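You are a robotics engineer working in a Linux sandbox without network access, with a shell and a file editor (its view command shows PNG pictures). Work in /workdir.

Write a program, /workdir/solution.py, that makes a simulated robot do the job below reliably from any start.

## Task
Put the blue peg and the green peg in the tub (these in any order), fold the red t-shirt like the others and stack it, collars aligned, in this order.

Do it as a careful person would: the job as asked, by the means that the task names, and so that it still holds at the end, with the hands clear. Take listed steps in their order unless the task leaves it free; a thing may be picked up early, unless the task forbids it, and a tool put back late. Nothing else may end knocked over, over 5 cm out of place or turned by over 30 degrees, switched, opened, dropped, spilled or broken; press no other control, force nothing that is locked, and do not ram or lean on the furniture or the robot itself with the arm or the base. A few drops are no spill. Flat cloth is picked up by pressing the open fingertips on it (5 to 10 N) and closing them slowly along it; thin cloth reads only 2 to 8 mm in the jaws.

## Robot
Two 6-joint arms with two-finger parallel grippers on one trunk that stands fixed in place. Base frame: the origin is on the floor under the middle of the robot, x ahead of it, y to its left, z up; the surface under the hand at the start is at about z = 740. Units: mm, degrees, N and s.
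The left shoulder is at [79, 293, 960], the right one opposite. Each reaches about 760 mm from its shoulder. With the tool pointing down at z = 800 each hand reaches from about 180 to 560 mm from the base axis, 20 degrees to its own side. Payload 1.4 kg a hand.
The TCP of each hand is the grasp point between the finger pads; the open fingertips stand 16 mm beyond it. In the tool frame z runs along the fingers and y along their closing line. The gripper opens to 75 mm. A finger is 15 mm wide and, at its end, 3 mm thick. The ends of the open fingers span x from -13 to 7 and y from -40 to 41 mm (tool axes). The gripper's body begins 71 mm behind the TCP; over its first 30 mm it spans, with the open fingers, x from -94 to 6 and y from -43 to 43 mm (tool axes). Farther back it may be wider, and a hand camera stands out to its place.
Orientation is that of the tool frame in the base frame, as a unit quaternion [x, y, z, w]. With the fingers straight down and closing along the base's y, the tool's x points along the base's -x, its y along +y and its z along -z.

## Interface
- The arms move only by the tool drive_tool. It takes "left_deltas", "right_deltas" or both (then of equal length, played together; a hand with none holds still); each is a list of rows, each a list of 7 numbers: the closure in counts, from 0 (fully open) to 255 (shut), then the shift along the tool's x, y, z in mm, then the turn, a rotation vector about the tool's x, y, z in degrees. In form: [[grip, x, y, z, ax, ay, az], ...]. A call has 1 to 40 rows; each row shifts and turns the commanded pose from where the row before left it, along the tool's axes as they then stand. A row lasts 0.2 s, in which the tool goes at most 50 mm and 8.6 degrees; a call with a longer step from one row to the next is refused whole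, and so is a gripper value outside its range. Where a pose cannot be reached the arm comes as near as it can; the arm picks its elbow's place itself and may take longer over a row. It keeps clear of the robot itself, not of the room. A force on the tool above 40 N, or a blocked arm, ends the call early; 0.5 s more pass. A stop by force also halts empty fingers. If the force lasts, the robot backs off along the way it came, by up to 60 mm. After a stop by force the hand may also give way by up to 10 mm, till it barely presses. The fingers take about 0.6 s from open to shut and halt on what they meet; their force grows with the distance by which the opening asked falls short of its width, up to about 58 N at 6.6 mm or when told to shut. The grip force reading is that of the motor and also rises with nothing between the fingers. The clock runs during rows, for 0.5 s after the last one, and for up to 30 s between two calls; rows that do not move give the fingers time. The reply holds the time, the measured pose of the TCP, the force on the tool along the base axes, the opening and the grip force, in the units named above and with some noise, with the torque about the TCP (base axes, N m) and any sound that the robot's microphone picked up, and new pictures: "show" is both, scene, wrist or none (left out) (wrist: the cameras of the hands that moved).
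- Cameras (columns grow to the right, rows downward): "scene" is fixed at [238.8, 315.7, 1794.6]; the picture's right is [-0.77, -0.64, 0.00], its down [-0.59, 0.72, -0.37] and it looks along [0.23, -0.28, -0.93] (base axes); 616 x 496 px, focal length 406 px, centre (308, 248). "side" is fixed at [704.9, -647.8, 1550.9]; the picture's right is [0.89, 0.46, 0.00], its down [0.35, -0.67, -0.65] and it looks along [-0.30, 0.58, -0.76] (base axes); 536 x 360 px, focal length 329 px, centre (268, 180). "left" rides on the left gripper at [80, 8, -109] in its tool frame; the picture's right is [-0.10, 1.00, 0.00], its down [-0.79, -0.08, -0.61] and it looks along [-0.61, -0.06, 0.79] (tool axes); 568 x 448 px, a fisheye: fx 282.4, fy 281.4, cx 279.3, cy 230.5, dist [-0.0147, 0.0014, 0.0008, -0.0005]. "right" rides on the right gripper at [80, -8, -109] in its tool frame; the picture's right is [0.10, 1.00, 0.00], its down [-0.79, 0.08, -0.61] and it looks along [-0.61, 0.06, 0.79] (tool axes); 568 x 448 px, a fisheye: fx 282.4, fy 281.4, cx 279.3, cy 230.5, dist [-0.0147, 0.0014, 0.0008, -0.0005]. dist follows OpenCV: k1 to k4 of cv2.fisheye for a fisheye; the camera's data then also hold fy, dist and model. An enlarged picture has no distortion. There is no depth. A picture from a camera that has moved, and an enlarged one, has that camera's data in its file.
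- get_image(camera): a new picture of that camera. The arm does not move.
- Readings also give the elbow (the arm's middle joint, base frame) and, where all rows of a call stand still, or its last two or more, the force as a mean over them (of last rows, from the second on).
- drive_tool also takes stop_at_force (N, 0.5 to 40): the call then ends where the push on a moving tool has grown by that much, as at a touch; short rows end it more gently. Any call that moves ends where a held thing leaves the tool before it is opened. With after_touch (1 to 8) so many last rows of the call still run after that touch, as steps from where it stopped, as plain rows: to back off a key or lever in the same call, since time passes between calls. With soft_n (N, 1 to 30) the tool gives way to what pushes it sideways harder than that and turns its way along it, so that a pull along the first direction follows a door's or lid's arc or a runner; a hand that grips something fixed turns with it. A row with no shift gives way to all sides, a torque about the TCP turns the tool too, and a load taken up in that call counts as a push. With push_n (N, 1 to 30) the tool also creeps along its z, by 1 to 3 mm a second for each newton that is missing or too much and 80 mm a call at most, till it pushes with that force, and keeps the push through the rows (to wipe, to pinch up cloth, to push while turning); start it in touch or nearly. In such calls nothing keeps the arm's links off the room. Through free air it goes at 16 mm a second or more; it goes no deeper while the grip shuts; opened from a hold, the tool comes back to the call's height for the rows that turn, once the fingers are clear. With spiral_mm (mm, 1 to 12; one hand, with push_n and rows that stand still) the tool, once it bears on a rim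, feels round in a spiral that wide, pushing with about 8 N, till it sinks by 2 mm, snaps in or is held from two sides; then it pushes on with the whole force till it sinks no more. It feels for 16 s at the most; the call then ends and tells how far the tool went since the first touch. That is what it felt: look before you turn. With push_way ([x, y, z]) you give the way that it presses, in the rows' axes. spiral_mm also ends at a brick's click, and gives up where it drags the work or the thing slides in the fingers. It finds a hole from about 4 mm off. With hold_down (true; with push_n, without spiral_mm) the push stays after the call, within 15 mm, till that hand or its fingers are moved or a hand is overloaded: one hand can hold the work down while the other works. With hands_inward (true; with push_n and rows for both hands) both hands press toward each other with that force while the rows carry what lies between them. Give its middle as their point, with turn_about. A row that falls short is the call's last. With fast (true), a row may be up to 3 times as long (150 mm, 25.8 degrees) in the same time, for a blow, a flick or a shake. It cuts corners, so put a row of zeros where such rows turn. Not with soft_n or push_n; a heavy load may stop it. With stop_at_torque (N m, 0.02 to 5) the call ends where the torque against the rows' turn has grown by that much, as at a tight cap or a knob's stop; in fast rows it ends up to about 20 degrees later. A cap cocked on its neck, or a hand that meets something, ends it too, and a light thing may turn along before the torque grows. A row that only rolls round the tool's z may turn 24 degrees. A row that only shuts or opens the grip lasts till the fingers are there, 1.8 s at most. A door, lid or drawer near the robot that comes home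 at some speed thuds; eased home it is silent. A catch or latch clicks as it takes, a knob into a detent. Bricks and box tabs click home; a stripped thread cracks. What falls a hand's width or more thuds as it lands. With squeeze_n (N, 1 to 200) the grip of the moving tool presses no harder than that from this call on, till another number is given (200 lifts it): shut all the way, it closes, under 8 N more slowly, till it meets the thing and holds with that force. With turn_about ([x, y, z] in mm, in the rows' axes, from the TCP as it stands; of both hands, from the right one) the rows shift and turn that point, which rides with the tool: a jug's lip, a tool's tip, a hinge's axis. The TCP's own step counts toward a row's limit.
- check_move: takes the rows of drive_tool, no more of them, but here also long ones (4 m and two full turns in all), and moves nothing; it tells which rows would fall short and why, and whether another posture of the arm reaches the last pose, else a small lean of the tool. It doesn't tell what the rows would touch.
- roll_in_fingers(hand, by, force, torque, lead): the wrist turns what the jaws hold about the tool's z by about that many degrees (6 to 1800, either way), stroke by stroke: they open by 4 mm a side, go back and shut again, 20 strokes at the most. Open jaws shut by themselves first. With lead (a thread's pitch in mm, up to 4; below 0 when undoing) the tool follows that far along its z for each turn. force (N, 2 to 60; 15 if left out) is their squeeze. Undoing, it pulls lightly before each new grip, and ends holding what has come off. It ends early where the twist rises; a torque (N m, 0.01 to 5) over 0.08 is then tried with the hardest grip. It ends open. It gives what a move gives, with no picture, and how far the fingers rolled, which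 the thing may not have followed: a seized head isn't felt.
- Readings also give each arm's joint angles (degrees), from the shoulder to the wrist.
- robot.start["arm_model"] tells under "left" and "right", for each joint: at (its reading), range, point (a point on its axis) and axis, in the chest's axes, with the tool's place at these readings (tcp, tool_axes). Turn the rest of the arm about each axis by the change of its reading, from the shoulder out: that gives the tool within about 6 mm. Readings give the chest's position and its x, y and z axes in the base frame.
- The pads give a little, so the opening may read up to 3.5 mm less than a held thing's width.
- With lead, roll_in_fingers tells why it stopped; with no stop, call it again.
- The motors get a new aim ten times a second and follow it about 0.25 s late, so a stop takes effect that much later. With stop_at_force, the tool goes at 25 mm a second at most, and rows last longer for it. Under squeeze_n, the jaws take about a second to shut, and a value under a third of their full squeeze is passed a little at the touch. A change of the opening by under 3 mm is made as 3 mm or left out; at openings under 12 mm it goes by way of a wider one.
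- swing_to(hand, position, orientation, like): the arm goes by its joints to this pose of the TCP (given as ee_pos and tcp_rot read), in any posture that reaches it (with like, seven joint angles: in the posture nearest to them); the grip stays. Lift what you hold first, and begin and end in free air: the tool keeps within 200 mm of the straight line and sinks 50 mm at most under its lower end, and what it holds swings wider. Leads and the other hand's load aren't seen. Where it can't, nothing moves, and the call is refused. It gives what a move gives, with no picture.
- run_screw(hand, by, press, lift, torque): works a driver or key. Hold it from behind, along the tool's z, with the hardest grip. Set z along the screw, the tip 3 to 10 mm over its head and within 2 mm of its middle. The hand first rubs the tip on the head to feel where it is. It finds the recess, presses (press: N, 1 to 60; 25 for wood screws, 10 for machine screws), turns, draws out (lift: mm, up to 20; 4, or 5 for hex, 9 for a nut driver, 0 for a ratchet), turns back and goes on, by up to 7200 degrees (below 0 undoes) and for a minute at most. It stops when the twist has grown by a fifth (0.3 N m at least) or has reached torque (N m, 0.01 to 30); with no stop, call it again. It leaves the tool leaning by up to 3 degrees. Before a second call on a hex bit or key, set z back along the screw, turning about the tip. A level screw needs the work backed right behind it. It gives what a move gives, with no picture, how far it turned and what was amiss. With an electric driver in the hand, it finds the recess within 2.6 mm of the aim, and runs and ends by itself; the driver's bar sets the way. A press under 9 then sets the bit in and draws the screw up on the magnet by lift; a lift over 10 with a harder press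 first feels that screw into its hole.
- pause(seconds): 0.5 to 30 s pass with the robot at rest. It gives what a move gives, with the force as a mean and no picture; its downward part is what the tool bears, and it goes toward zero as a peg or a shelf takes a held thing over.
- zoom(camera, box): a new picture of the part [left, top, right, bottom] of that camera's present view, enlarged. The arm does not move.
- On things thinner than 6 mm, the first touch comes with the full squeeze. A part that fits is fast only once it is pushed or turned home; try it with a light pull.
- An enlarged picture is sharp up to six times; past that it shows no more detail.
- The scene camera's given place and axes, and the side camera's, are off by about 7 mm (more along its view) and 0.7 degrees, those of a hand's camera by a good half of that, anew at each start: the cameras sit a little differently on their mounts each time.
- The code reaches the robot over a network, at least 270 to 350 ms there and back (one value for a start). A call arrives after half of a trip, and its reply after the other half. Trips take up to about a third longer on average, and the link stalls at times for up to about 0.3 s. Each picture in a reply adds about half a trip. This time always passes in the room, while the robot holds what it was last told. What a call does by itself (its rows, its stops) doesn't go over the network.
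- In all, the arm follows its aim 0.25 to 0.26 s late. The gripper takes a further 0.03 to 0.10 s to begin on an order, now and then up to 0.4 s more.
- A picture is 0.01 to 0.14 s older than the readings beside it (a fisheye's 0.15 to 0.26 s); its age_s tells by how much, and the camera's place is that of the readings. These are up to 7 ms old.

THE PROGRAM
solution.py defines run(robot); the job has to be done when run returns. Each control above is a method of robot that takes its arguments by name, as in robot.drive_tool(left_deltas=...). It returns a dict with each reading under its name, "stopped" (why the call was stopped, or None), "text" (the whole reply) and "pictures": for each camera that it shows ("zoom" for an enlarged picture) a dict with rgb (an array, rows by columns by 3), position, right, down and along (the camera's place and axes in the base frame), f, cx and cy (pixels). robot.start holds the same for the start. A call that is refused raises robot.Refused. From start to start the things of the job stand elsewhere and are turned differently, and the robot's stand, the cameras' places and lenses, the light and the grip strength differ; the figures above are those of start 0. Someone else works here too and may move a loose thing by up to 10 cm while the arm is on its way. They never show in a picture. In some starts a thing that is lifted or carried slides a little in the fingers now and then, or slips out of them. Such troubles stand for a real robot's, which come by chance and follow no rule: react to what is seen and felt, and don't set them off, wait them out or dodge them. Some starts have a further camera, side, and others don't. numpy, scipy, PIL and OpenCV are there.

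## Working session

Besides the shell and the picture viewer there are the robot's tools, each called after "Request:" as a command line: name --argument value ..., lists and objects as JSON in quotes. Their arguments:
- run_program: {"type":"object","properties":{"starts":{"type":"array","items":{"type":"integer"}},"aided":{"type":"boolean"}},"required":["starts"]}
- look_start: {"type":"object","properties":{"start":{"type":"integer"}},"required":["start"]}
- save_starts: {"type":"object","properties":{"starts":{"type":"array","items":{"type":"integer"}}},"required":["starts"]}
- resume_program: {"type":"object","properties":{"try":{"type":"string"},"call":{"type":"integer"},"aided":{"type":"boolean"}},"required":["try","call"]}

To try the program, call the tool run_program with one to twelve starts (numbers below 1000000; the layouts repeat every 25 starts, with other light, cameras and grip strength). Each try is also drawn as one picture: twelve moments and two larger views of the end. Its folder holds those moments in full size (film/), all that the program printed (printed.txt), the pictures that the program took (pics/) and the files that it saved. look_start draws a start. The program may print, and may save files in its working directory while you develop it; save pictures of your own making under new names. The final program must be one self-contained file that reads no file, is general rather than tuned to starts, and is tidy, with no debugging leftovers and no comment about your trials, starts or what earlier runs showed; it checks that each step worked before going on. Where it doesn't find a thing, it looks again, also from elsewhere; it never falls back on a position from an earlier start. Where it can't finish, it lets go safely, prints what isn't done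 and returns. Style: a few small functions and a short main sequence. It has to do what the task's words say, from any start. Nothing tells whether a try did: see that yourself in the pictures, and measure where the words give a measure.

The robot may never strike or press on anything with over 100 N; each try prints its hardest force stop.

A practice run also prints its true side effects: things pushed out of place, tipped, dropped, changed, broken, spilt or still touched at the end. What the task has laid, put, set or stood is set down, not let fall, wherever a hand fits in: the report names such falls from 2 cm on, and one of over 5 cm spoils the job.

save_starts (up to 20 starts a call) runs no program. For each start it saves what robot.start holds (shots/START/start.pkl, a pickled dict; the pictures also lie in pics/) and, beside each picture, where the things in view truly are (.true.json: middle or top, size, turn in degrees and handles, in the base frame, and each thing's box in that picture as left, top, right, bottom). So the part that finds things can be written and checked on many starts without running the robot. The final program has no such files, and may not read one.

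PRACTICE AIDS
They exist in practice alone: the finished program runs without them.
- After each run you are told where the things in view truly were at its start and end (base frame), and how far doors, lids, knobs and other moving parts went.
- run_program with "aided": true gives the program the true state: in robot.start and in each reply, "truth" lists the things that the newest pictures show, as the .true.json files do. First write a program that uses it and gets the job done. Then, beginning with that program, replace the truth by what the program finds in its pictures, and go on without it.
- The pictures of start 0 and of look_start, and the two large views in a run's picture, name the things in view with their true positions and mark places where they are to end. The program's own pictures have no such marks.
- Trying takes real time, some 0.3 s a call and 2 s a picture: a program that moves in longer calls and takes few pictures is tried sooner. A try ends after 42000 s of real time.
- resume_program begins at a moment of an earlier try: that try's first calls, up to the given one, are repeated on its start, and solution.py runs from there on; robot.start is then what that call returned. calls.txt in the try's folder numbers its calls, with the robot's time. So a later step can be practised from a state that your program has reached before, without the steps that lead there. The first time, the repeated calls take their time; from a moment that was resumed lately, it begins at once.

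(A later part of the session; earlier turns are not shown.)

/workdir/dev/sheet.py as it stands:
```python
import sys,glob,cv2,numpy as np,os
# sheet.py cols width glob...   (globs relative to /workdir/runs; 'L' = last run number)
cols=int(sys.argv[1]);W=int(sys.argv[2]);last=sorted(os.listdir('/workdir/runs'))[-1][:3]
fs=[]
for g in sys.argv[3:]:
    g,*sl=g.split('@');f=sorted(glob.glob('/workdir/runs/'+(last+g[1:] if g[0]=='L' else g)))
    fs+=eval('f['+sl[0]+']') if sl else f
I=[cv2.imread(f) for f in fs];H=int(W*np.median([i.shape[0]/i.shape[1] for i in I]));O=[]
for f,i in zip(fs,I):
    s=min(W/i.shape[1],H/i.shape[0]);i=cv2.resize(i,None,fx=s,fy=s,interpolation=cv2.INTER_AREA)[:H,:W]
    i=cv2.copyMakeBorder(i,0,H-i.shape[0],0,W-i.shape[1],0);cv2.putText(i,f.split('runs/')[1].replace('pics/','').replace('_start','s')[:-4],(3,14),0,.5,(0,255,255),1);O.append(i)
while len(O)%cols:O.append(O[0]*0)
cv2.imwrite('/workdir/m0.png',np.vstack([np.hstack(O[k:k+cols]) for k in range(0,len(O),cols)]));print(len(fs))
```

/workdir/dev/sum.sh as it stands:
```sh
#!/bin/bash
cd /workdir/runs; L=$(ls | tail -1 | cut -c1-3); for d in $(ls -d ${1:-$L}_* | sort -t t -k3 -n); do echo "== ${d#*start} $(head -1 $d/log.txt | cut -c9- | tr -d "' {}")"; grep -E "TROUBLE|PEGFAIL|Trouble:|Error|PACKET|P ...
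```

View /workdir/m0.png

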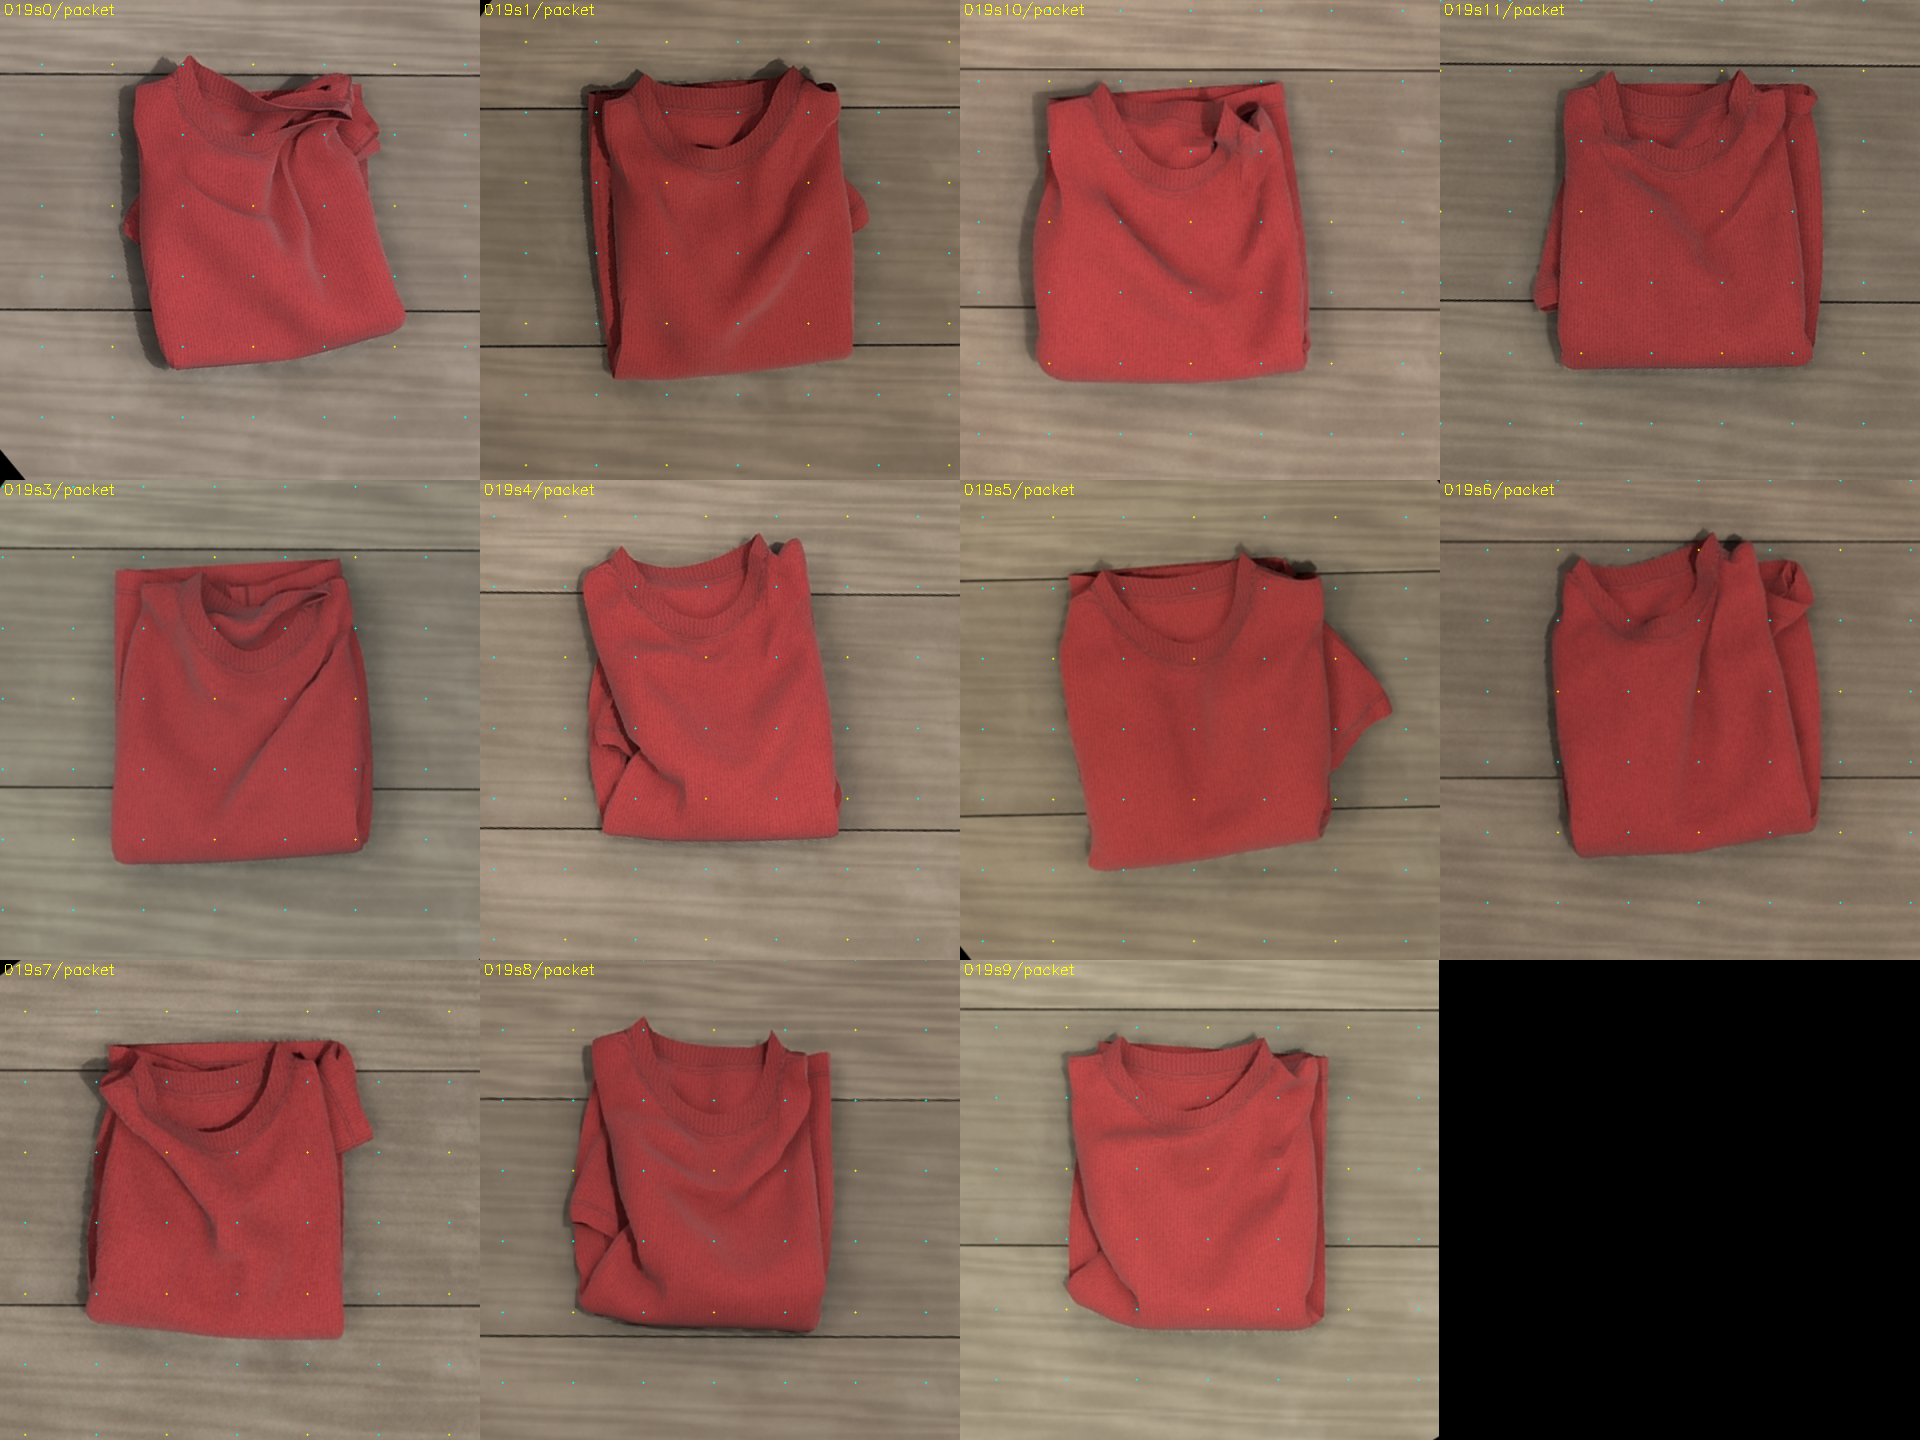

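View /workdir/m1.png

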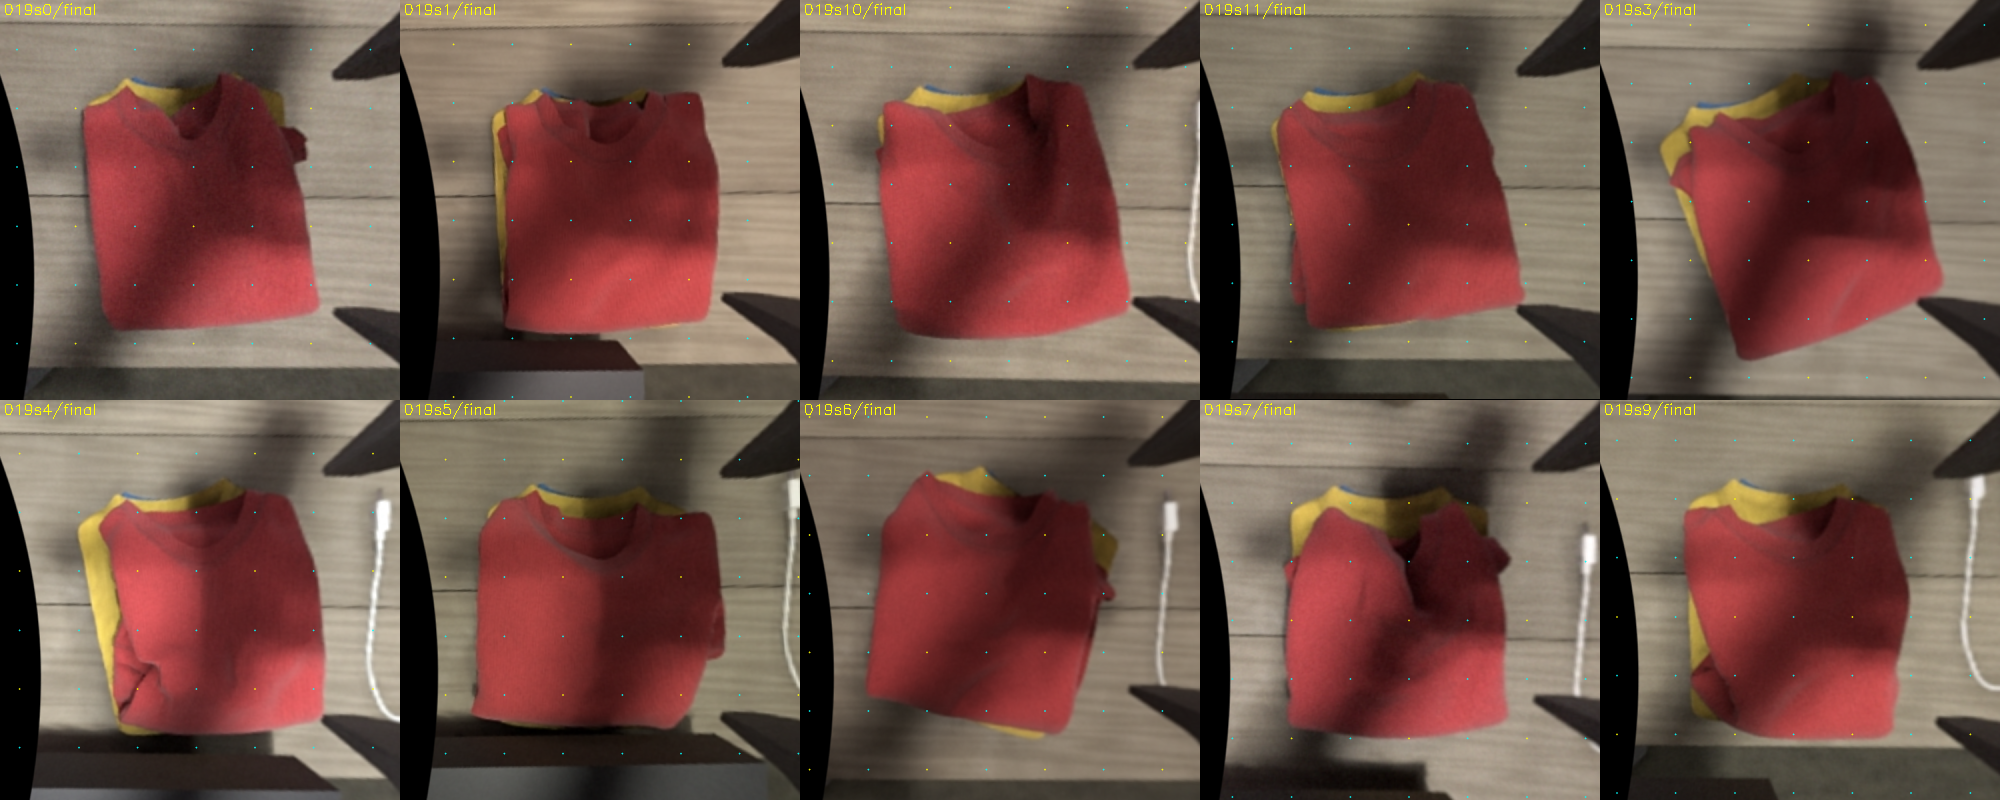

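```bash
cd /workdir/dev; args=""; for s in 0 1 2 3 4 5 6 7 8 9 10 11; do args="$args 019_start$s/o0*.png@-1:"; done; python3 sheet.py 4 480 $args; ./sum.sh 019 'shoulders|crease|hem ' | cut -c1-170
```

```text
12
== 0 slack:0.28,cwipe:25,g:90,rear:20,ahead:20
 hem right [ 0.3 -0.  -1. ] [ 0.5  0.1 -0.9]
 hem left [ 0.3 -0.  -1. ] [ 0.5 -0.1 -0.9]
 shoulders [21.4 69.7 19.3 68.2]
 crease 33.243286472422426
 PACKET [400.   -3.7] 5.3 [220.3 192.9] fill 0.77 sides 85 -80
 PLAN 90 3 0 0
 RESULT [6.3 1.3] [-7.9  1. ] 2.2
 [230.5  12.8] -1.3 [80 85 85 84 85 84 81 79] [77 85 81 78 73 62 70 65]
== 1 sbite:42,swipe:55,slack:0.15,cbite:32,g:90
 hem left [ 0.2  0.  -1. ] [ 0.4 -0.  -0.9]
 hem right [ 0.2  0.  -1. ] [ 0.4  0.1 -0.9]
 shoulders [16.3 67.4 21.9 77.1]
 crease 40.97604341835557
 PACKET [373.2 -44.8] 4.6 [215.5 194.2] fill 0.87 sides 96 -84
 PLAN 90 3 8 -20
 RESULT [ 0.1 -6.9] [-21.3  -8.2] 1.1
 [206.4 -43.4] 2.2 [79 81 80 83 82 78 76 76] [89 83 81 81 81 81 81 78]
== 2 sbite:30,swipe:45,share:0.5,slack:0.28,cbite:32,g:80
 hem right [ 0.3  0.  -1. ] [ 0.4  0.1 -0.9]
 hem left [ 0.2  0.  -1. ] [ 0.4 -0.  -0.9]
 shoulders [14.9 73.6 19.9 74. ]
<run_path>.Trouble: a hand fell short of its way
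 [214.2 -61.4] 12.0 [84 89 83 81 77 77 74 70] [80 94 94 97 97 94 89 88]
== 3 slack:0.15,cwipe:25,g:80,ahead:20
 hem left [ 0.3  0.  -1. ] [ 0.5 -0.1 -0.9]
 hem right [ 0.3  0.  -0.9] [ 0.5  0.1 -0.9]
 shoulders [15.2 66.7 17.1 76.2]
 crease 40.85666900821329
 PACKET [391.1 -17.2] 2.0 [210.1 185.5] fill 0.93 sides 87 -92
 PLAN 80 3 0 -10
 RESULT [-3.1 -7.2] [-23.    2.8] -0.7
 [230.9 -23.4] 2.0 [77 84 82 83 82 81 78 77] [85 91 87 85 84 83 82 80]
== 4 sbite:42,swipe:55,slack:0.28,g:100,rear:20
 hem left [ 0.7  0.1 -0.7] [ 0.6  0.2 -0.7]
 hem left [ 0.1  0.  -1. ] [ 0.2 -0.  -1. ]
 shoulders [24.6 80.8 15.4 66.7]
 crease 37.231872613107015
 PACKET [374.5  98.9] 5.3 [216.8 174.5] fill 0.86 sides 85 -83
 PLAN 100 3 0 -20
 RESULT [-3.1 -4.9] [-21.6  -8.9] -4.9
 [207.3  78.9] 4.3 [93 88 82 81 82 83 82 80] [77 81 83 84 82 74 63 58]
== 5 sbite:30,swipe:45,share:0.5,slack:0.15,cbite:32,cwipe:25,g:90,sag:4
 hem left [ 0.6  0.1 -0.8] [ 0.6  0.2 -0.8]
 hem left [ 0.1  0.  -1. ] [ 0.2 -0.  -1. ]
 shoulders [24.4 79.  29.7 85.7]
 crease 36.14428006914923
 PACKET [369.3  77.1] 9.1 [212.8 227.8] fill 0.8 sides 111 -97
 PLAN 90 3 0 -10
 RESULT [  1.7 -11. ] [-21.4  14.8] -4.7
 [209.5  85.7] 4.0 [ 84  94  88  86  94 101 104 105] [96 93 80 79 76 68 61 54]
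== 6 sbite:30,swipe:45,share:0.5,slack:0.15,g:90
 hem right [ 0.3  0.  -0.9] [ 0.5  0.1 -0.9]
 hem left [ 0.3  0.  -1. ] [ 0.4 -0.1 -0.9]
 shoulders [17.8 73.6 19.1 62.5]
 crease 40.77141785049909
 PACKET [398.3   8.2] 5.1 [222.5 188.3] fill 0.88 sides 93 -91
 PLAN 90 3 16 30
 RESULT [0.1 5.9] [-11.8  19.6] 9.2
 [227.3  10.8] 1.0 [83 89 84 77 85 90 91 87] [72 81 82 82 83 80 80 83]
== 7 slack:0.28,cbite:32,g:90,sag:20
 hem right [ 0.3  0.  -1. ] [ 0.5  0.1 -0.9]
 hem left [ 0.1  0.  -1. ] [ 0.3 -0.  -1. ]
 shoulders [27.2 79.4 15.  61. ]
 crease 49.13083685847414
 PACKET [376.2  55.3] -3.1 [212.5 197.1] fill 0.87 sides 97 -81
 PLAN 90 3 0 0
 RESULT [-3.9  0.6] [-30.4   5.4] -1.1
<run_path>.Trouble: the red t-shirt does not lie square on the pile
 [206.9  36.3] 4.2 [90 89 83 79 81 86 82 81] [67 78 83 84 85 84 98 91]
== 8 sbite:42,swipe:55,slack:0.15,cwipe:25,g:100,rear:20,sag:4
 hem right [ 0.3  0.  -1. ] [ 0.4  0.1 -0.9]
 hem left [ 0.2  0.  -1. ] [ 0.4 -0.1 -0.9]
 shoulders [31.9 83.3 17.2 60.3]
 crease 48.5736472087296
 PACKET [397.5   7.6] -3.7 [215.2 185.3] fill 0.87 sides 90 -92
 PLAN 100 3 8 -20
<run_path>.Trouble: the left hand cannot reach [393.  56. 825.]
 [218.2  -6.1] 0.7 [91 89 83 74 82 86 91 91] [70 77 80 81 80 76 72 71]
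== 9 sbite:30,swipe:45,share:0.5,slack:0.28,cwipe:25,g:90,rear:20
 hem right [ 0.3 -0.  -1. ] [ 0.5  0.1 -0.9]
 hem left [ 0.3 -0.  -1. ] [ 0.5 -0.1 -0.9]
 shoulders [28.6 83.1 20.9 69.8]
 crease 40.41092044171148
 PACKET [389.6   8. ] -0.8 [205.6 183.3] fill 0.92 sides 88 -90
 PLAN 90 3 0 10
 RESULT [-3.9  2.4] [-26.8   5.3] 1.9
<run_path>.Trouble: the red t-shirt does not lie square on the pile
 [225.8   6.4] -0.3 [95 94 86 83 85 88 86 84] [81 84 85 87 86 83 80 78]
== 10 slack:0.15,cbite:32,g:80,rear:20,ahead:20,sag:20
 hem right [ 0.4  0.  -0.9] [ 0.5  0.1 -0.9]
 hem left [ 0.3  0.  -1. ] [ 0.5 -0.  -0.9]
 shoulders [33.6 91.8 16.6 58.8]
 MISSED
 MISSED
 crease 48.39734073728374
 PACKET [393.2  15.1] 1.8 [212.9 193.4] fill 0.91 sides 96 -95
 PLAN 80 3 0 0
 RESULT [-3.3 -4.3] [-12.1   5.4] 2.0
 [227.8 -29.7] 8.3 [ 95 103  92  84  81  83  85  85] [67 78 83 85 86 85 85 83]
== 11 sbite:42,swipe:55,slack:0.28,cbite:32,cwipe:25,g:90,ahead:20
 hem right [ 0.3  0.  -0.9] [ 0.5  0.1 -0.8]
 hem left [ 0.2  0.  -1. ] [ 0.4 -0.1 -0.9]
 shoulders [22.8 77.8 14.7 67.1]
 crease 43.34238156488314
 PACKET [394.   30.1] -1.6 [213.8 203.1] fill 0.85 sides 94 -101
 PLAN 90 3 0 -10
 RESULT [8.7 7.3] [-15.2   9.7] -2.6
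 [224.8  26.4] 1.2 [90 85 81 81 81 83 82 79] [77 82 83 82 81 78 77 74]
```

View /workdir/m0.png

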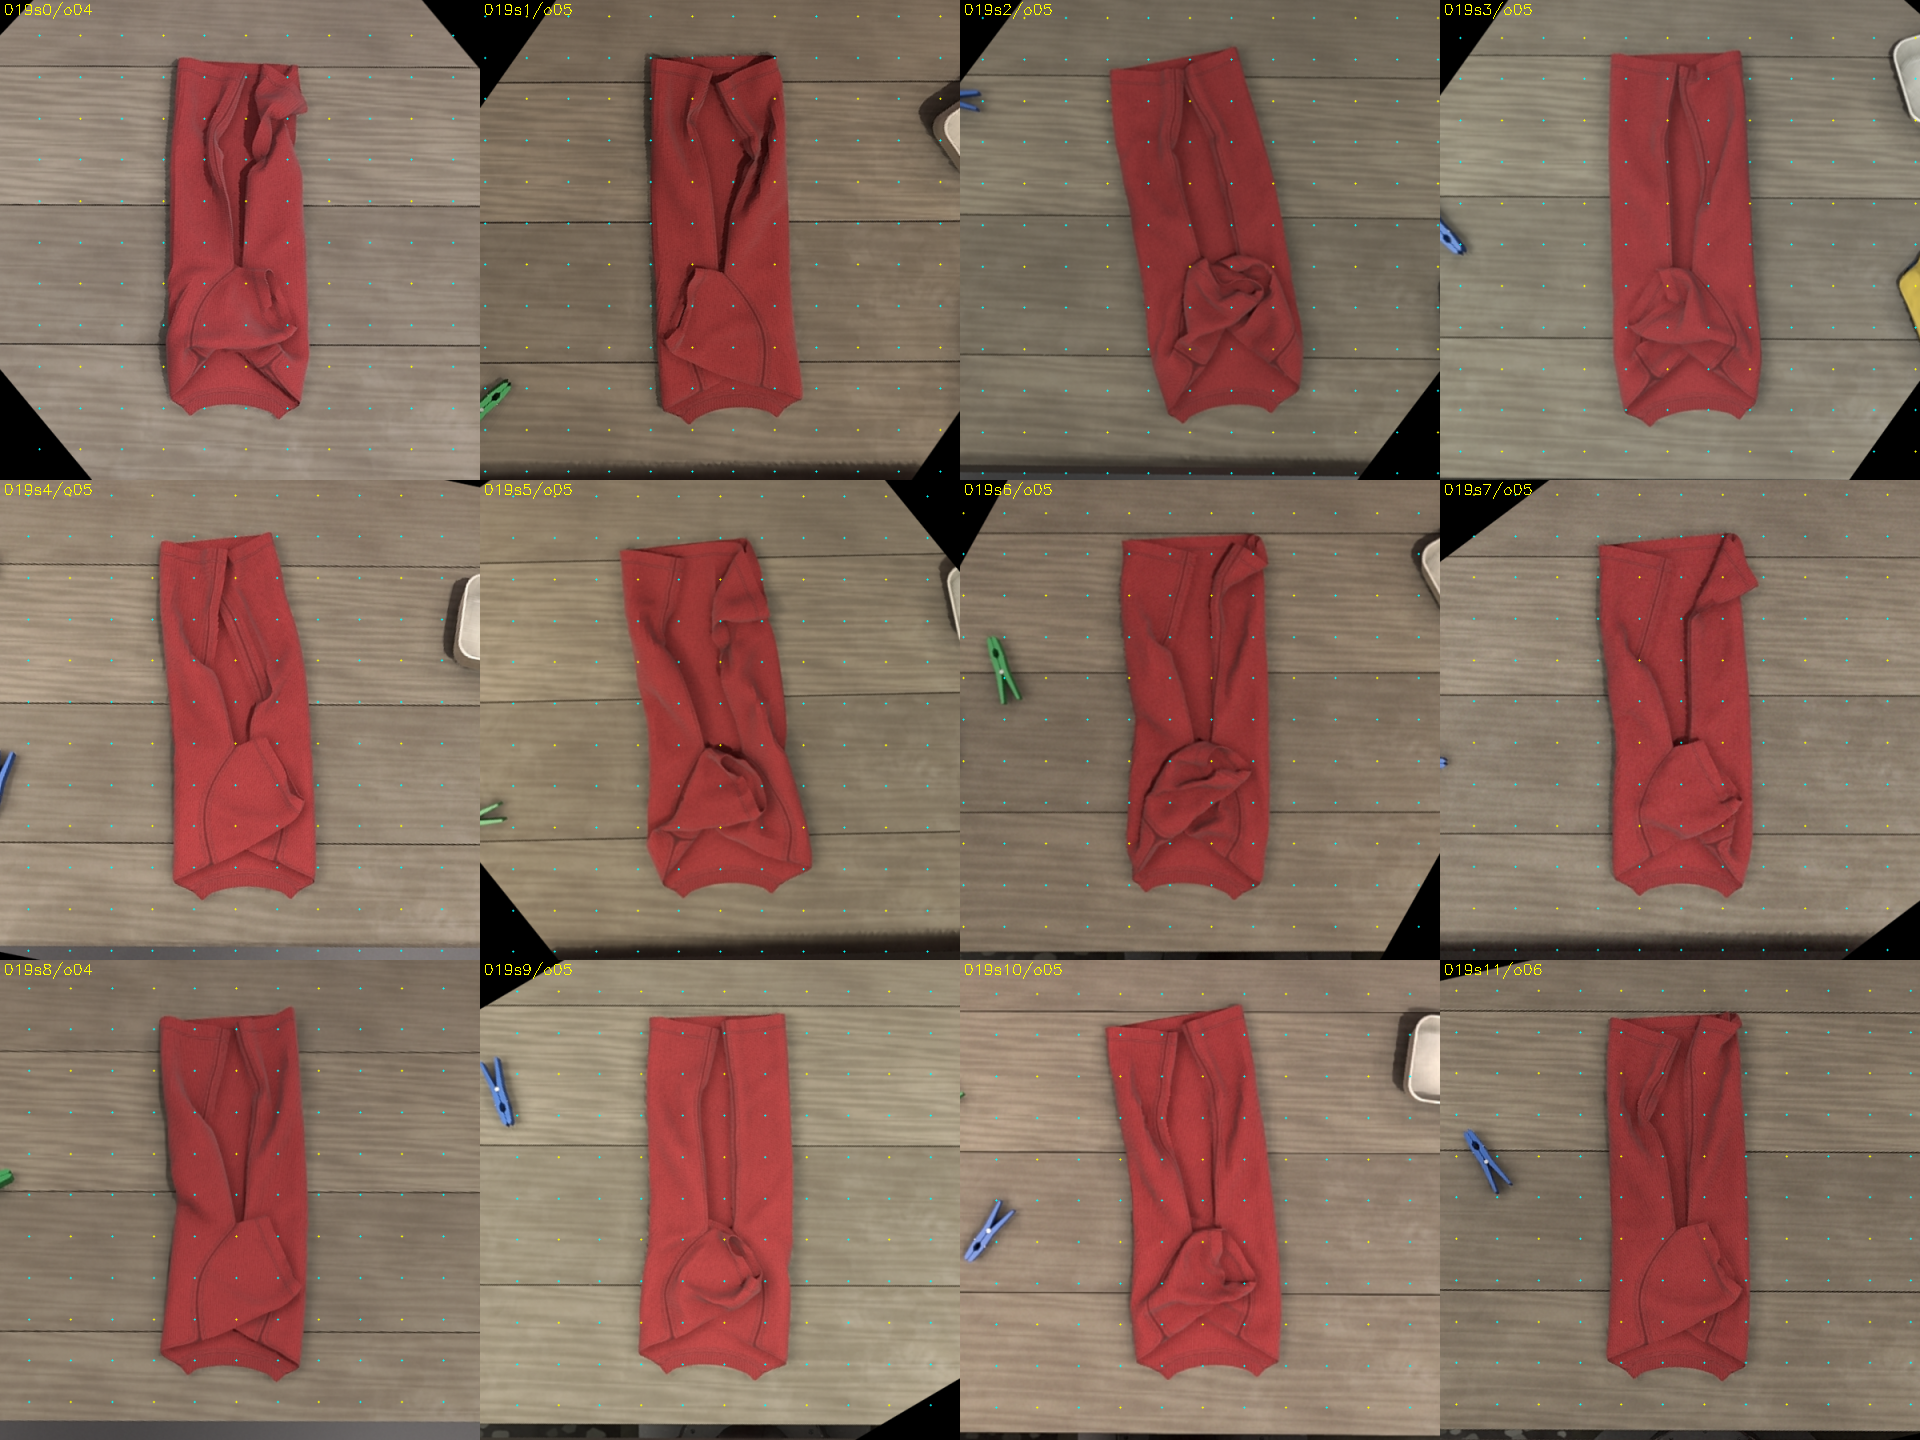

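```bash
cd /workdir/dev; args=""; for s in 0 6 7 11 5; do args="$args 019_start$s/o0*.png@-4:"; done; python3 sheet.py 4 400 $args
```

```text
20
```

View /workdir/m0.png

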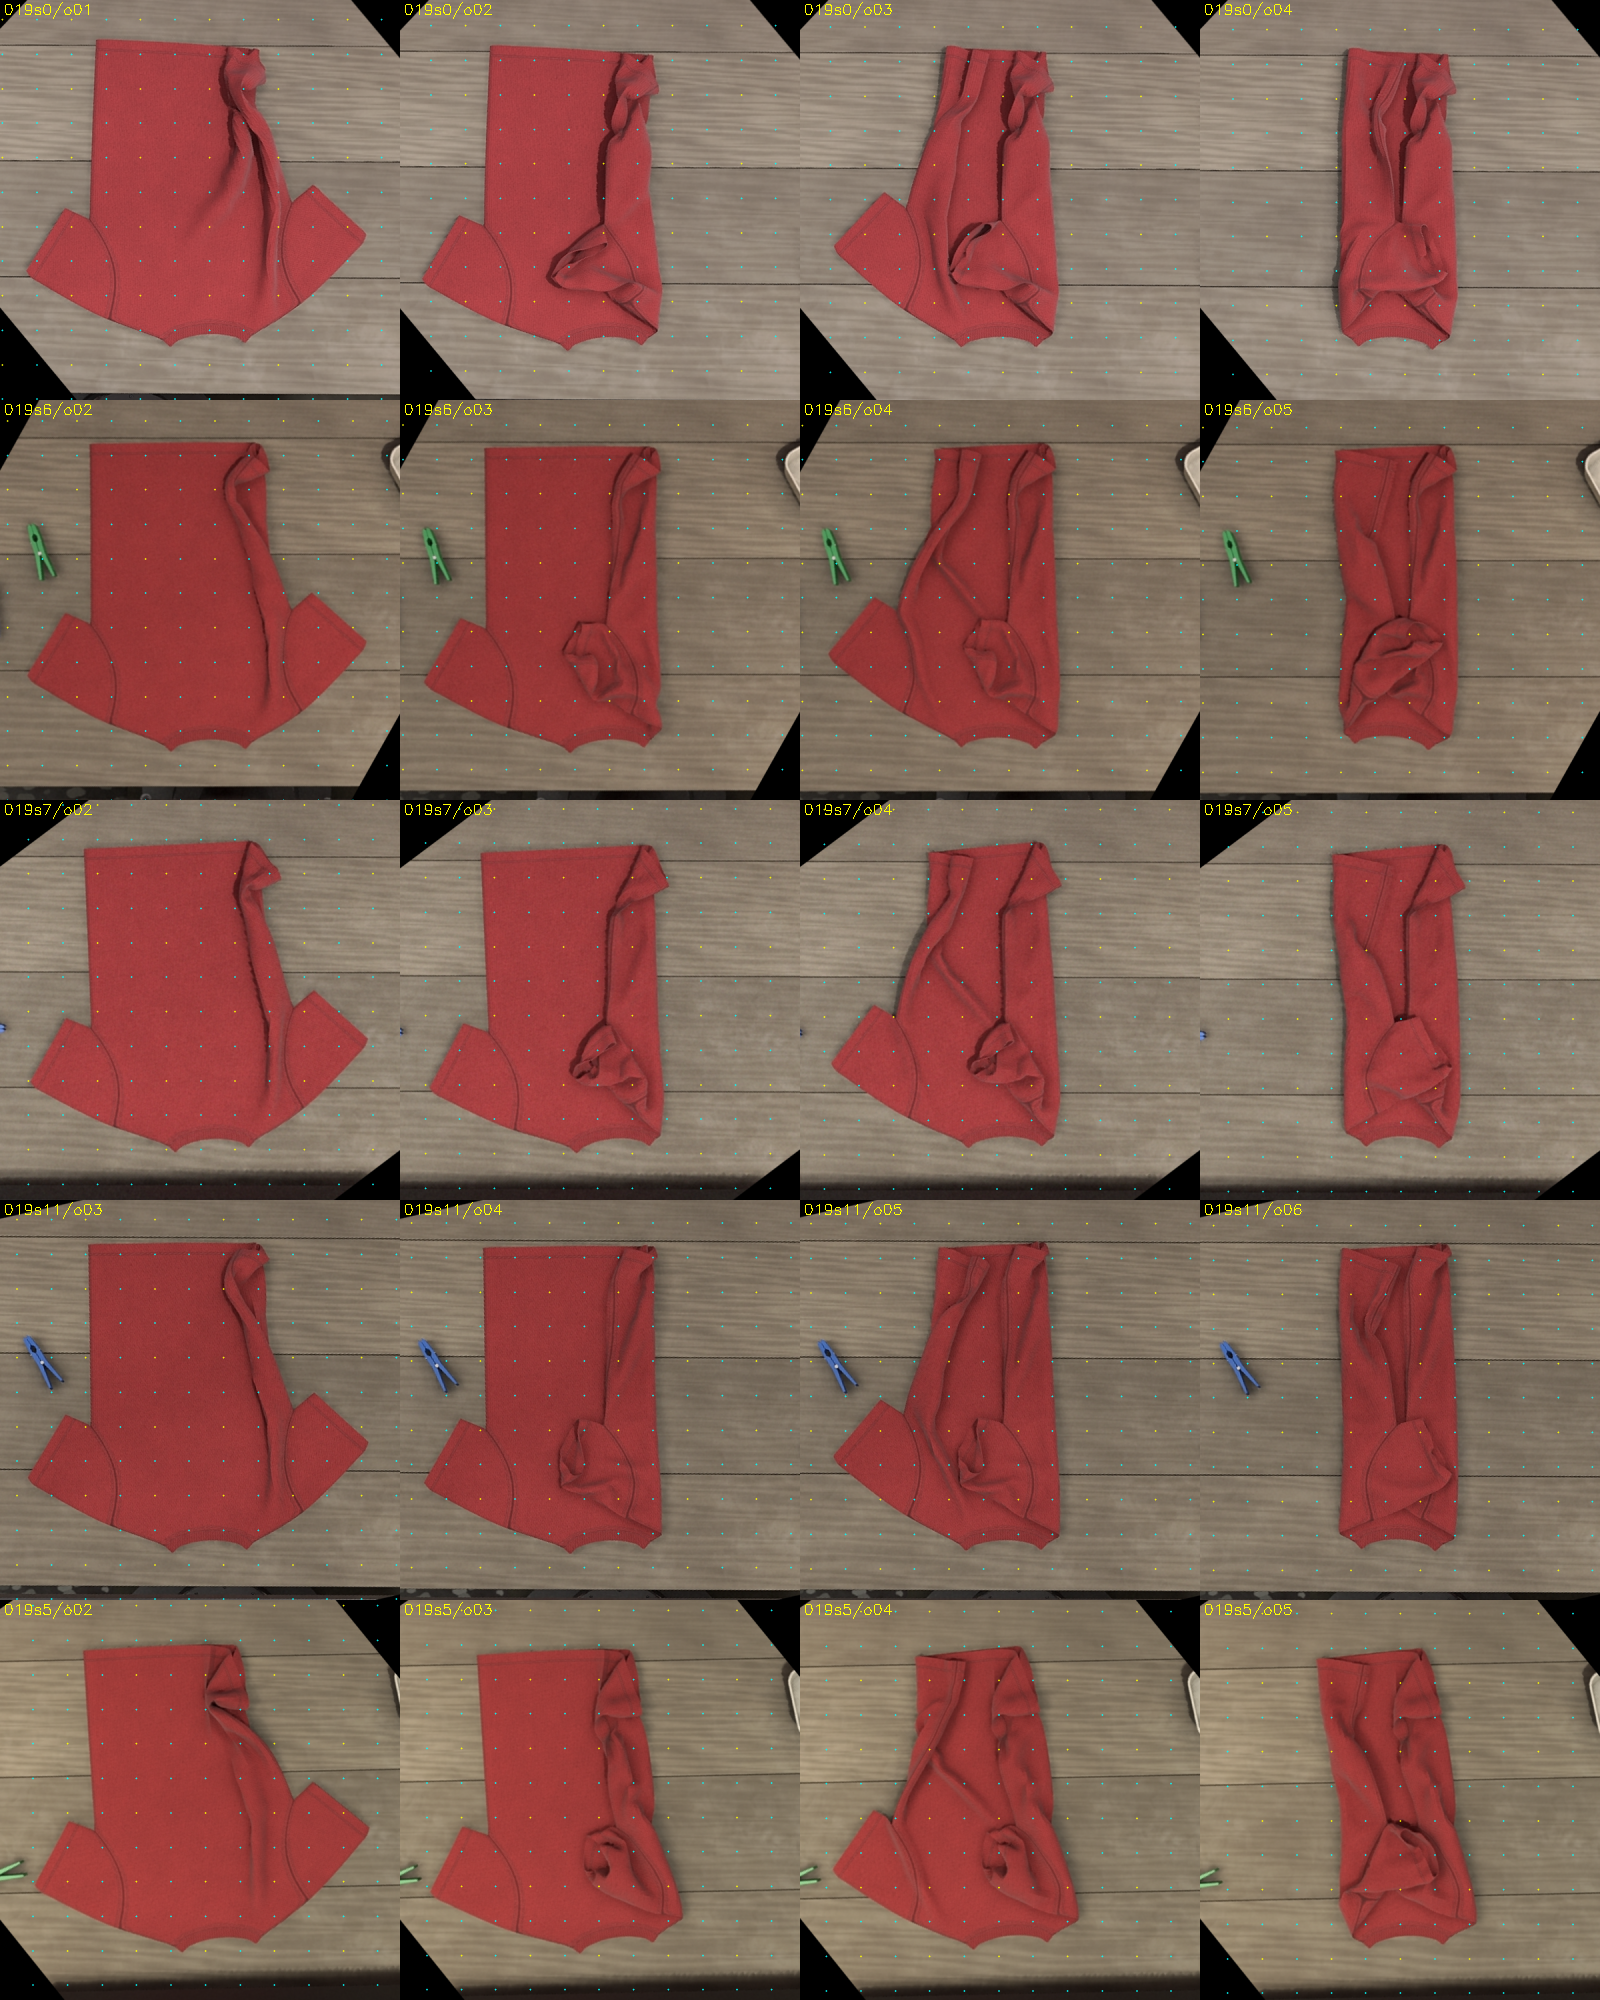

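```bash
cd /workdir/dev; grep -n -A8 "^P=\|^VARIANTS" e10.py e13.py e9.py | cut -c1-260 | head -60; ls /workdir/runs | cut -c1-3 | uniq -c | tr '\n' ' '; for d in /workdir/runs/01[3-7]_*; do echo -n "$(basename $d): "; head -1 $d/log.txt | cut -c1-140; done
```

```text
      1 002       1 003       3 004       2 005       4 006       6 007       1 008       1 009       6 010       6 011       8 012       1 013      10 014       1 015       1 016      12 017       1 018      12 019 013_start183: [   19]   11.1  l goal [420.  65. 860.] off [-4.8  0.8 -6.5] rot [-1.6  0.6 -0.6] F [0.3 0.  2.2] w 75.0 
014_start1: [   14]    8.5  l goal [376.8 198.2 850. ] off [ 4.8 -2.2 -1.4] rot [-0.1 -0.4  0. ] F [ 1.1 -1.2  1.3] w 75.0 
014_start10: [   14]    8.2  l goal [415.4 228.4 850. ] off [ 3.4  0.7 -0.1] rot [ 0.2 -0.5 -0.5] F [-1.5  0.9  2.2] w 74.9 
014_start11: [   14]    8.2  l goal [453.4 266.6 850. ] off [ 4.1  2.1 -0.1] rot [-0.  -0.6 -0.6] F [-5.   0.3 -0.3] w 75.0 
014_start12: [   14]    8.6  l goal [361.9 159.7 850. ] off [ 0.9  1.6 -2.9] rot [ 0.2 -0.1 -0.1] F [0.5 0.  1.1] w 75.0 
014_start2: [   14]    8.3  l goal [341.9 208.7 850. ] off [ 2.7 -1.4  0.7] rot [ 0.2 -0.3 -0.2] F [ 4.7 -1.4 -0.7] w 75.0 
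014_start3: [   15]    8.6  l goal [408.1 205.8 850. ] off [ 3.2  0.1 -1.9] rot [ 0.1 -0.2 -0.3] F [0.4 0.6 1.6] w 75.0 
014_start4: [   13]    8.0  l goal [358.1 304.  850. ] off [ 3.2 -1.9 -0.6] rot [ 0.3 -0.5  0.3] F [ 4.5 -0.2  0. ] w 74.9 
014_start5: [   13]    8.0  l goal [372.5 344.2 850. ] off [ 2.2 -0.9 -1.5] rot [-0.  -0.5  0.6] F [ 2.4 -0.2  0.2] w 75.0 
014_start6: [   13]    8.1  l goal [445.  251.7 850. ] off [ 1.7 -2.5 -2.5] rot [ 0.3 -0.4 -0.4] F [-4.9  1.4 -0.1] w 74.9 
014_start9: [   13]    8.2  l goal [437.9 231.7 850. ] off [ 5.6  1.  -3.7] rot [-0.  -0.6 -0.4] F [-4.   1.1  0. ] w 74.9 
015_start183: [ 1389]  186.7 feel l goal [374.6 104.3 765.6] off [-1.3  0.1 -7.6] rot [-1.   0.  -0.2] F [-4.8 -0.8  4. ] w 50.4 
016_start183: [   15]  186.7 feel l goal [409.7 107.2 765.6] off [-0.7 -0.6 -7.6] rot [-1.1 -0.1 -0.1] F [-3.6 -0.6  3.7] w 50.4 
017_start0: [    0] {}
017_start12: [    0] {}
017_start26: [    0] {'over': 34, 'd': 10}
017_start30: [    0] {'over': 34, 'd': 10}
017_start34: [    0] {'over': 34, 'd': 10}
017_start4: [    0] {}
017_start52: [    0] {'sag': 19, 'ahead': 0}
017_start56: [    0] {'sag': 19, 'ahead': 0}
017_start61: [    0] {'sag': 19, 'ahead': 0}
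017_start78: [    0] {'over': 18, 'd': 0, 'ahead': 40}
017_start8: [    0] {}
017_start82: [    0] {'over': 18, 'd': 0, 'ahead': 40}
```

```bash
cd /workdir/dev; grep -n "back=\|'back'\|wdir\|VAR" e9.py e10.py e13.py | cut -c1-330 | head -30; for d in /workdir/runs/01[0-2]_*; do echo -n "$(basename $d): "; grep -m1 "{" $d/log.txt | cut -c1-240; done; args=""; for s in 0 12 26 30 34 4 52 56 61 78 8 82; do args="$args 017_start$s/o0*.png@-1:"; done; python3 sheet.py 6 320 $args
```

```text
e9.py:34:    E=side_point(P['back']); e=unit(side_point(15)-side_point(65)); turn=np.clip(bearing(e)*0.6,-5,20); n=along(90+turn)
e9.py:37:    end=W(sh.length-P['back'],2*vf-(sh.half-42)-P['more']); yaw1=sh.frame.yaw-s*10
e9.py:95:    P=dict(order='hs',short=15,wipe=35,wrise=4,back=55,more=-16,rise=55,cbite=42,h=240,croll=0,cwipe=0,margin=13,spread=4,bulge=0.12,over=0,
e9.py:97:    P.update([{},dict(back=75,bulge=0.25,tilt=45),dict(wrise=10,more=-10,cwipe=35,pin=0,tilt=60),dict(wipe=20,more=-8,spread=9,bulge=0.25,cwipe=35,H=40),
e9.py:98:              dict(back=75,wrise=10,more=-8,croll=-15,spread=9,pin=0,tilt=65,H=90),dict(back=65,more=-22,h=205,margin=18,croll=-15,cwipe=35,bulge=0.2,d=-40,pin=20)][V])
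e10.py:34:    E=side_point(P['back']); e=unit(side_point(15)-side_point(65)); turn=np.clip(bearing(e)*0.6,-5,20); n=along(90+turn)
e10.py:37:    end=W(sh.length-P['back'],2*vf-(sh.half-42)-P['more']); yaw1=sh.frame.yaw-s*10
e10.py:116:    P=dict(order='hs',short=15,wipe=35,wrise=10,back=75,more=-2,rise=55,cbite=42,h=255,croll=-15,margin=13,spread=8,bulge=0.1,over=5,
e10.py:118:    P.update([{},dict(back=95,C='scoop',H=125),dict(back=95,more=6,croll=-15,h=275,H=165,top=12,clear=0.),dict(more=6,C='scoop',spread=3,top=15,clear=0.),
e10.py:119:              dict(back=85,wipe=45,wrise=14,C='scoop',us=34,roll=88,cdepth=34,H=110,clear=2.),dict(back=85,rise=80,cbite=38,h=275,spread=12,H=130,top=25,d=0),
e10.py:120:              dict(back=115,more=6,C='scoop',spread=12,h=235,d=-30),dict(back=75,more=-8,wipe=50,croll=-10,h=275,bulge=0.03,H=155,top=15)][V])
e13.py:26:    def keys(F,z,sag,tr,tl=tilt,back=0,gap=0.,**m):
e13.py:34:    go(keys(pile,PILE+8,0,last,gap=30.,rows=3),keys(pile,PILE+8,0,last,gap=30.,rows=2),keys(pile,PILE+10,0,last,back=depth+15,gap=30.,step=10),tag='release',squeeze_n=200)
e13.py:35:    go(keys(pile,PILE+90,0,10,back=depth+15,gap=30.),tag='up')
010_start0: [   99] fit 0.7713534996034027 {'order': 'sh', 'short': 22, 'wipe': 35, 'back': 40, 'more': 0, 'rise': 45, 'cbite': 38, 'h': 250, 'croll': 0, 'cwipe': 40, 'T': 'side', 'H': 60, 'thick': 12}
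010_start100: [   97] fit 0.8975952020024889 {'order': 'sh', 'short': 22, 'wipe': 35, 'back': 60, 'more': 0, 'rise': 45, 'cbite': 38, 'h': 250, 'croll': -15, 'cwipe': 40, 'T': 'hang', 'H': 60, 'thick': 18}
010_start125: [  103] fit 0.7907858560506827 {'order': 'hs', 'short': 22, 'wipe': 35, 'back': 55, 'more': 0, 'rise': 60, 'cbite': 46, 'h': 250, 'croll': 0, 'cwipe': 40, 'T': 'corner', 'H': 60, 'thick': 18}
010_start25: [  102] fit 0.9722783223099596 {'order': 'hs', 'short': 22, 'wipe': 35, 'back': 40, 'more': 0, 'rise': 45, 'cbite': 38, 'h': 250, 'croll': 0, 'cwipe': 40, 'T': 'hang', 'H': 60, 'thick': 12}
010_start50: [  103] fit 0.7957065302869597 {'order': 'sh', 'short': 22, 'wipe': 0, 'back': 40, 'more': 15, 'rise': 45, 'cbite': 38, 'h': 250, 'croll': 0, 'cwipe': 0, 'T': 'corner', 'H': 30, 'thick': 12}
010_start75: [  103] fit 0.827760198421542 {'order': 'hs', 'short': 22, 'wipe': 35, 'back': 25, 'more': 10, 'rise': 45, 'cbite': 30, 'h': 250, 'croll': 0, 'cwipe': 40, 'T': 'side', 'H': 110, 'thick': 12}
011_start108: [  111] fit 0.6442247361878488 {'order': 'hs', 'short': 15, 'wipe': 35, 'wrise': 10, 'back': 75, 'more': -8, 'rise': 55, 'cbite': 42, 'h': 240, 'croll': -15, 'cwipe': 0, 'margin': 13, 'spread': 9, 'bulge': 0.12, 'over': 0, 'd': -15, 'depth'
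011_start133: [  106] fit 0.7152294103214292 {'order': 'hs', 'short': 15, 'wipe': 35, 'wrise': 4, 'back': 65, 'more': -22, 'rise': 55, 'cbite': 42, 'h': 205, 'croll': -15, 'cwipe': 35, 'margin': 18, 'spread': 4, 'bulge': 0.2, 'over': 0, 'd': -40, 'depth'
011_start33: [  105] fit 0.612910890041928 {'order': 'hs', 'short': 15, 'wipe': 35, 'wrise': 4, 'back': 75, 'more': -16, 'rise': 55, 'cbite': 42, 'h': 240, 'croll': 0, 'cwipe': 0, 'margin': 13, 'spread': 4, 'bulge': 0.25, 'over': 0, 'd': -15, 'depth': 3
011_start58: [  111] fit 0.6579738152772416 {'order': 'hs', 'short': 15, 'wipe': 35, 'wrise': 10, 'back': 55, 'more': -10, 'rise': 55, 'cbite': 42, 'h': 240, 'croll': 0, 'cwipe': 35, 'margin': 13, 'spread': 4, 'bulge': 0.12, 'over': 0, 'd': -15, 'depth'
011_start8: [  108] fit 0.5958116697974803 {'order': 'hs', 'short': 15, 'wipe': 35, 'wrise': 4, 'back': 55, 'more': -16, 'rise': 55, 'cbite': 42, 'h': 240, 'croll': 0, 'cwipe': 0, 'margin': 13, 'spread': 4, 'bulge': 0.12, 'over': 0, 'd': -15, 'depth': 
011_start83: [  102] fit 0.660734494071217 {'order': 'hs', 'short': 15, 'wipe': 20, 'wrise': 4, 'back': 55, 'more': -8, 'rise': 55, 'cbite': 42, 'h': 240, 'croll': 0, 'cwipe': 35, 'margin': 13, 'spread': 9, 'bulge': 0.25, 'over': 0, 'd': -15, 'depth': 3
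012_start108: [  100] fit 0.5582368827365116 {'order': 'hs', 'short': 15, 'wipe': 45, 'wrise': 14, 'back': 85, 'more': -2, 'rise': 55, 'cbite': 42, 'h': 255, 'croll': -15, 'margin': 13, 'spread': 8, 'bulge': 0.1, 'over': 5, 'C': 'scoop', 'us': 34, 'cdept
012_start133: [  109] fit 0.6839084497415476 {'order': 'hs', 'short': 15, 'wipe': 35, 'wrise': 10, 'back': 85, 'more': -2, 'rise': 80, 'cbite': 38, 'h': 275, 'croll': -15, 'margin': 13, 'spread': 12, 'bulge': 0.1, 'over': 5, 'C': 'pinch', 'us': 42, 'cdep
012_start158: [  109] fit 0.8805748226640772 {'order': 'hs', 'short': 15, 'wipe': 35, 'wrise': 10, 'back': 115, 'more': 6, 'rise': 55, 'cbite': 42, 'h': 235, 'croll': -15, 'margin': 13, 'spread': 12, 'bulge': 0.1, 'over': 5, 'C': 'scoop', 'us': 42, 'cdep
012_start183: [  104] fit 0.6095744278154822 {'order': 'hs', 'short': 15, 'wipe': 50, 'wrise': 10, 'back': 75, 'more': -8, 'rise': 55, 'cbite': 42, 'h': 275, 'croll': -10, 'margin': 13, 'spread': 8, 'bulge': 0.03, 'over': 5, 'C': 'pinch', 'us': 42, 'cdep
012_start33: [  106] fit 0.6099949628643783 {'order': 'hs', 'short': 15, 'wipe': 35, 'wrise': 10, 'back': 95, 'more': -2, 'rise': 55, 'cbite': 42, 'h': 255, 'croll': -15, 'margin': 13, 'spread': 8, 'bulge': 0.1, 'over': 5, 'C': 'scoop', 'us': 42, 'cdept
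012_start58: [  108] fit 0.6810949424105992 {'order': 'hs', 'short': 15, 'wipe': 35, 'wrise': 10, 'back': 95, 'more': 6, 'rise': 55, 'cbite': 42, 'h': 275, 'croll': -15, 'margin': 13, 'spread': 8, 'bulge': 0.1, 'over': 5, 'C': 'pinch', 'us': 42, 'cdepth
012_start8: [  103] fit 0.6391419815662346 {'order': 'hs', 'short': 15, 'wipe': 35, 'wrise': 10, 'back': 75, 'more': -2, 'rise': 55, 'cbite': 42, 'h': 255, 'croll': -15, 'margin': 13, 'spread': 8, 'bulge': 0.1, 'over': 5, 'C': 'pinch', 'us': 42, 'cdept
012_start83: [  103] fit 0.6742438766550096 {'order': 'hs', 'short': 15, 'wipe': 35, 'wrise': 10, 'back': 75, 'more': 6, 'rise': 55, 'cbite': 42, 'h': 255, 'croll': -15, 'margin': 13, 'spread': 3, 'bulge': 0.1, 'over': 5, 'C': 'scoop', 'us': 42, 'cdepth
12
```

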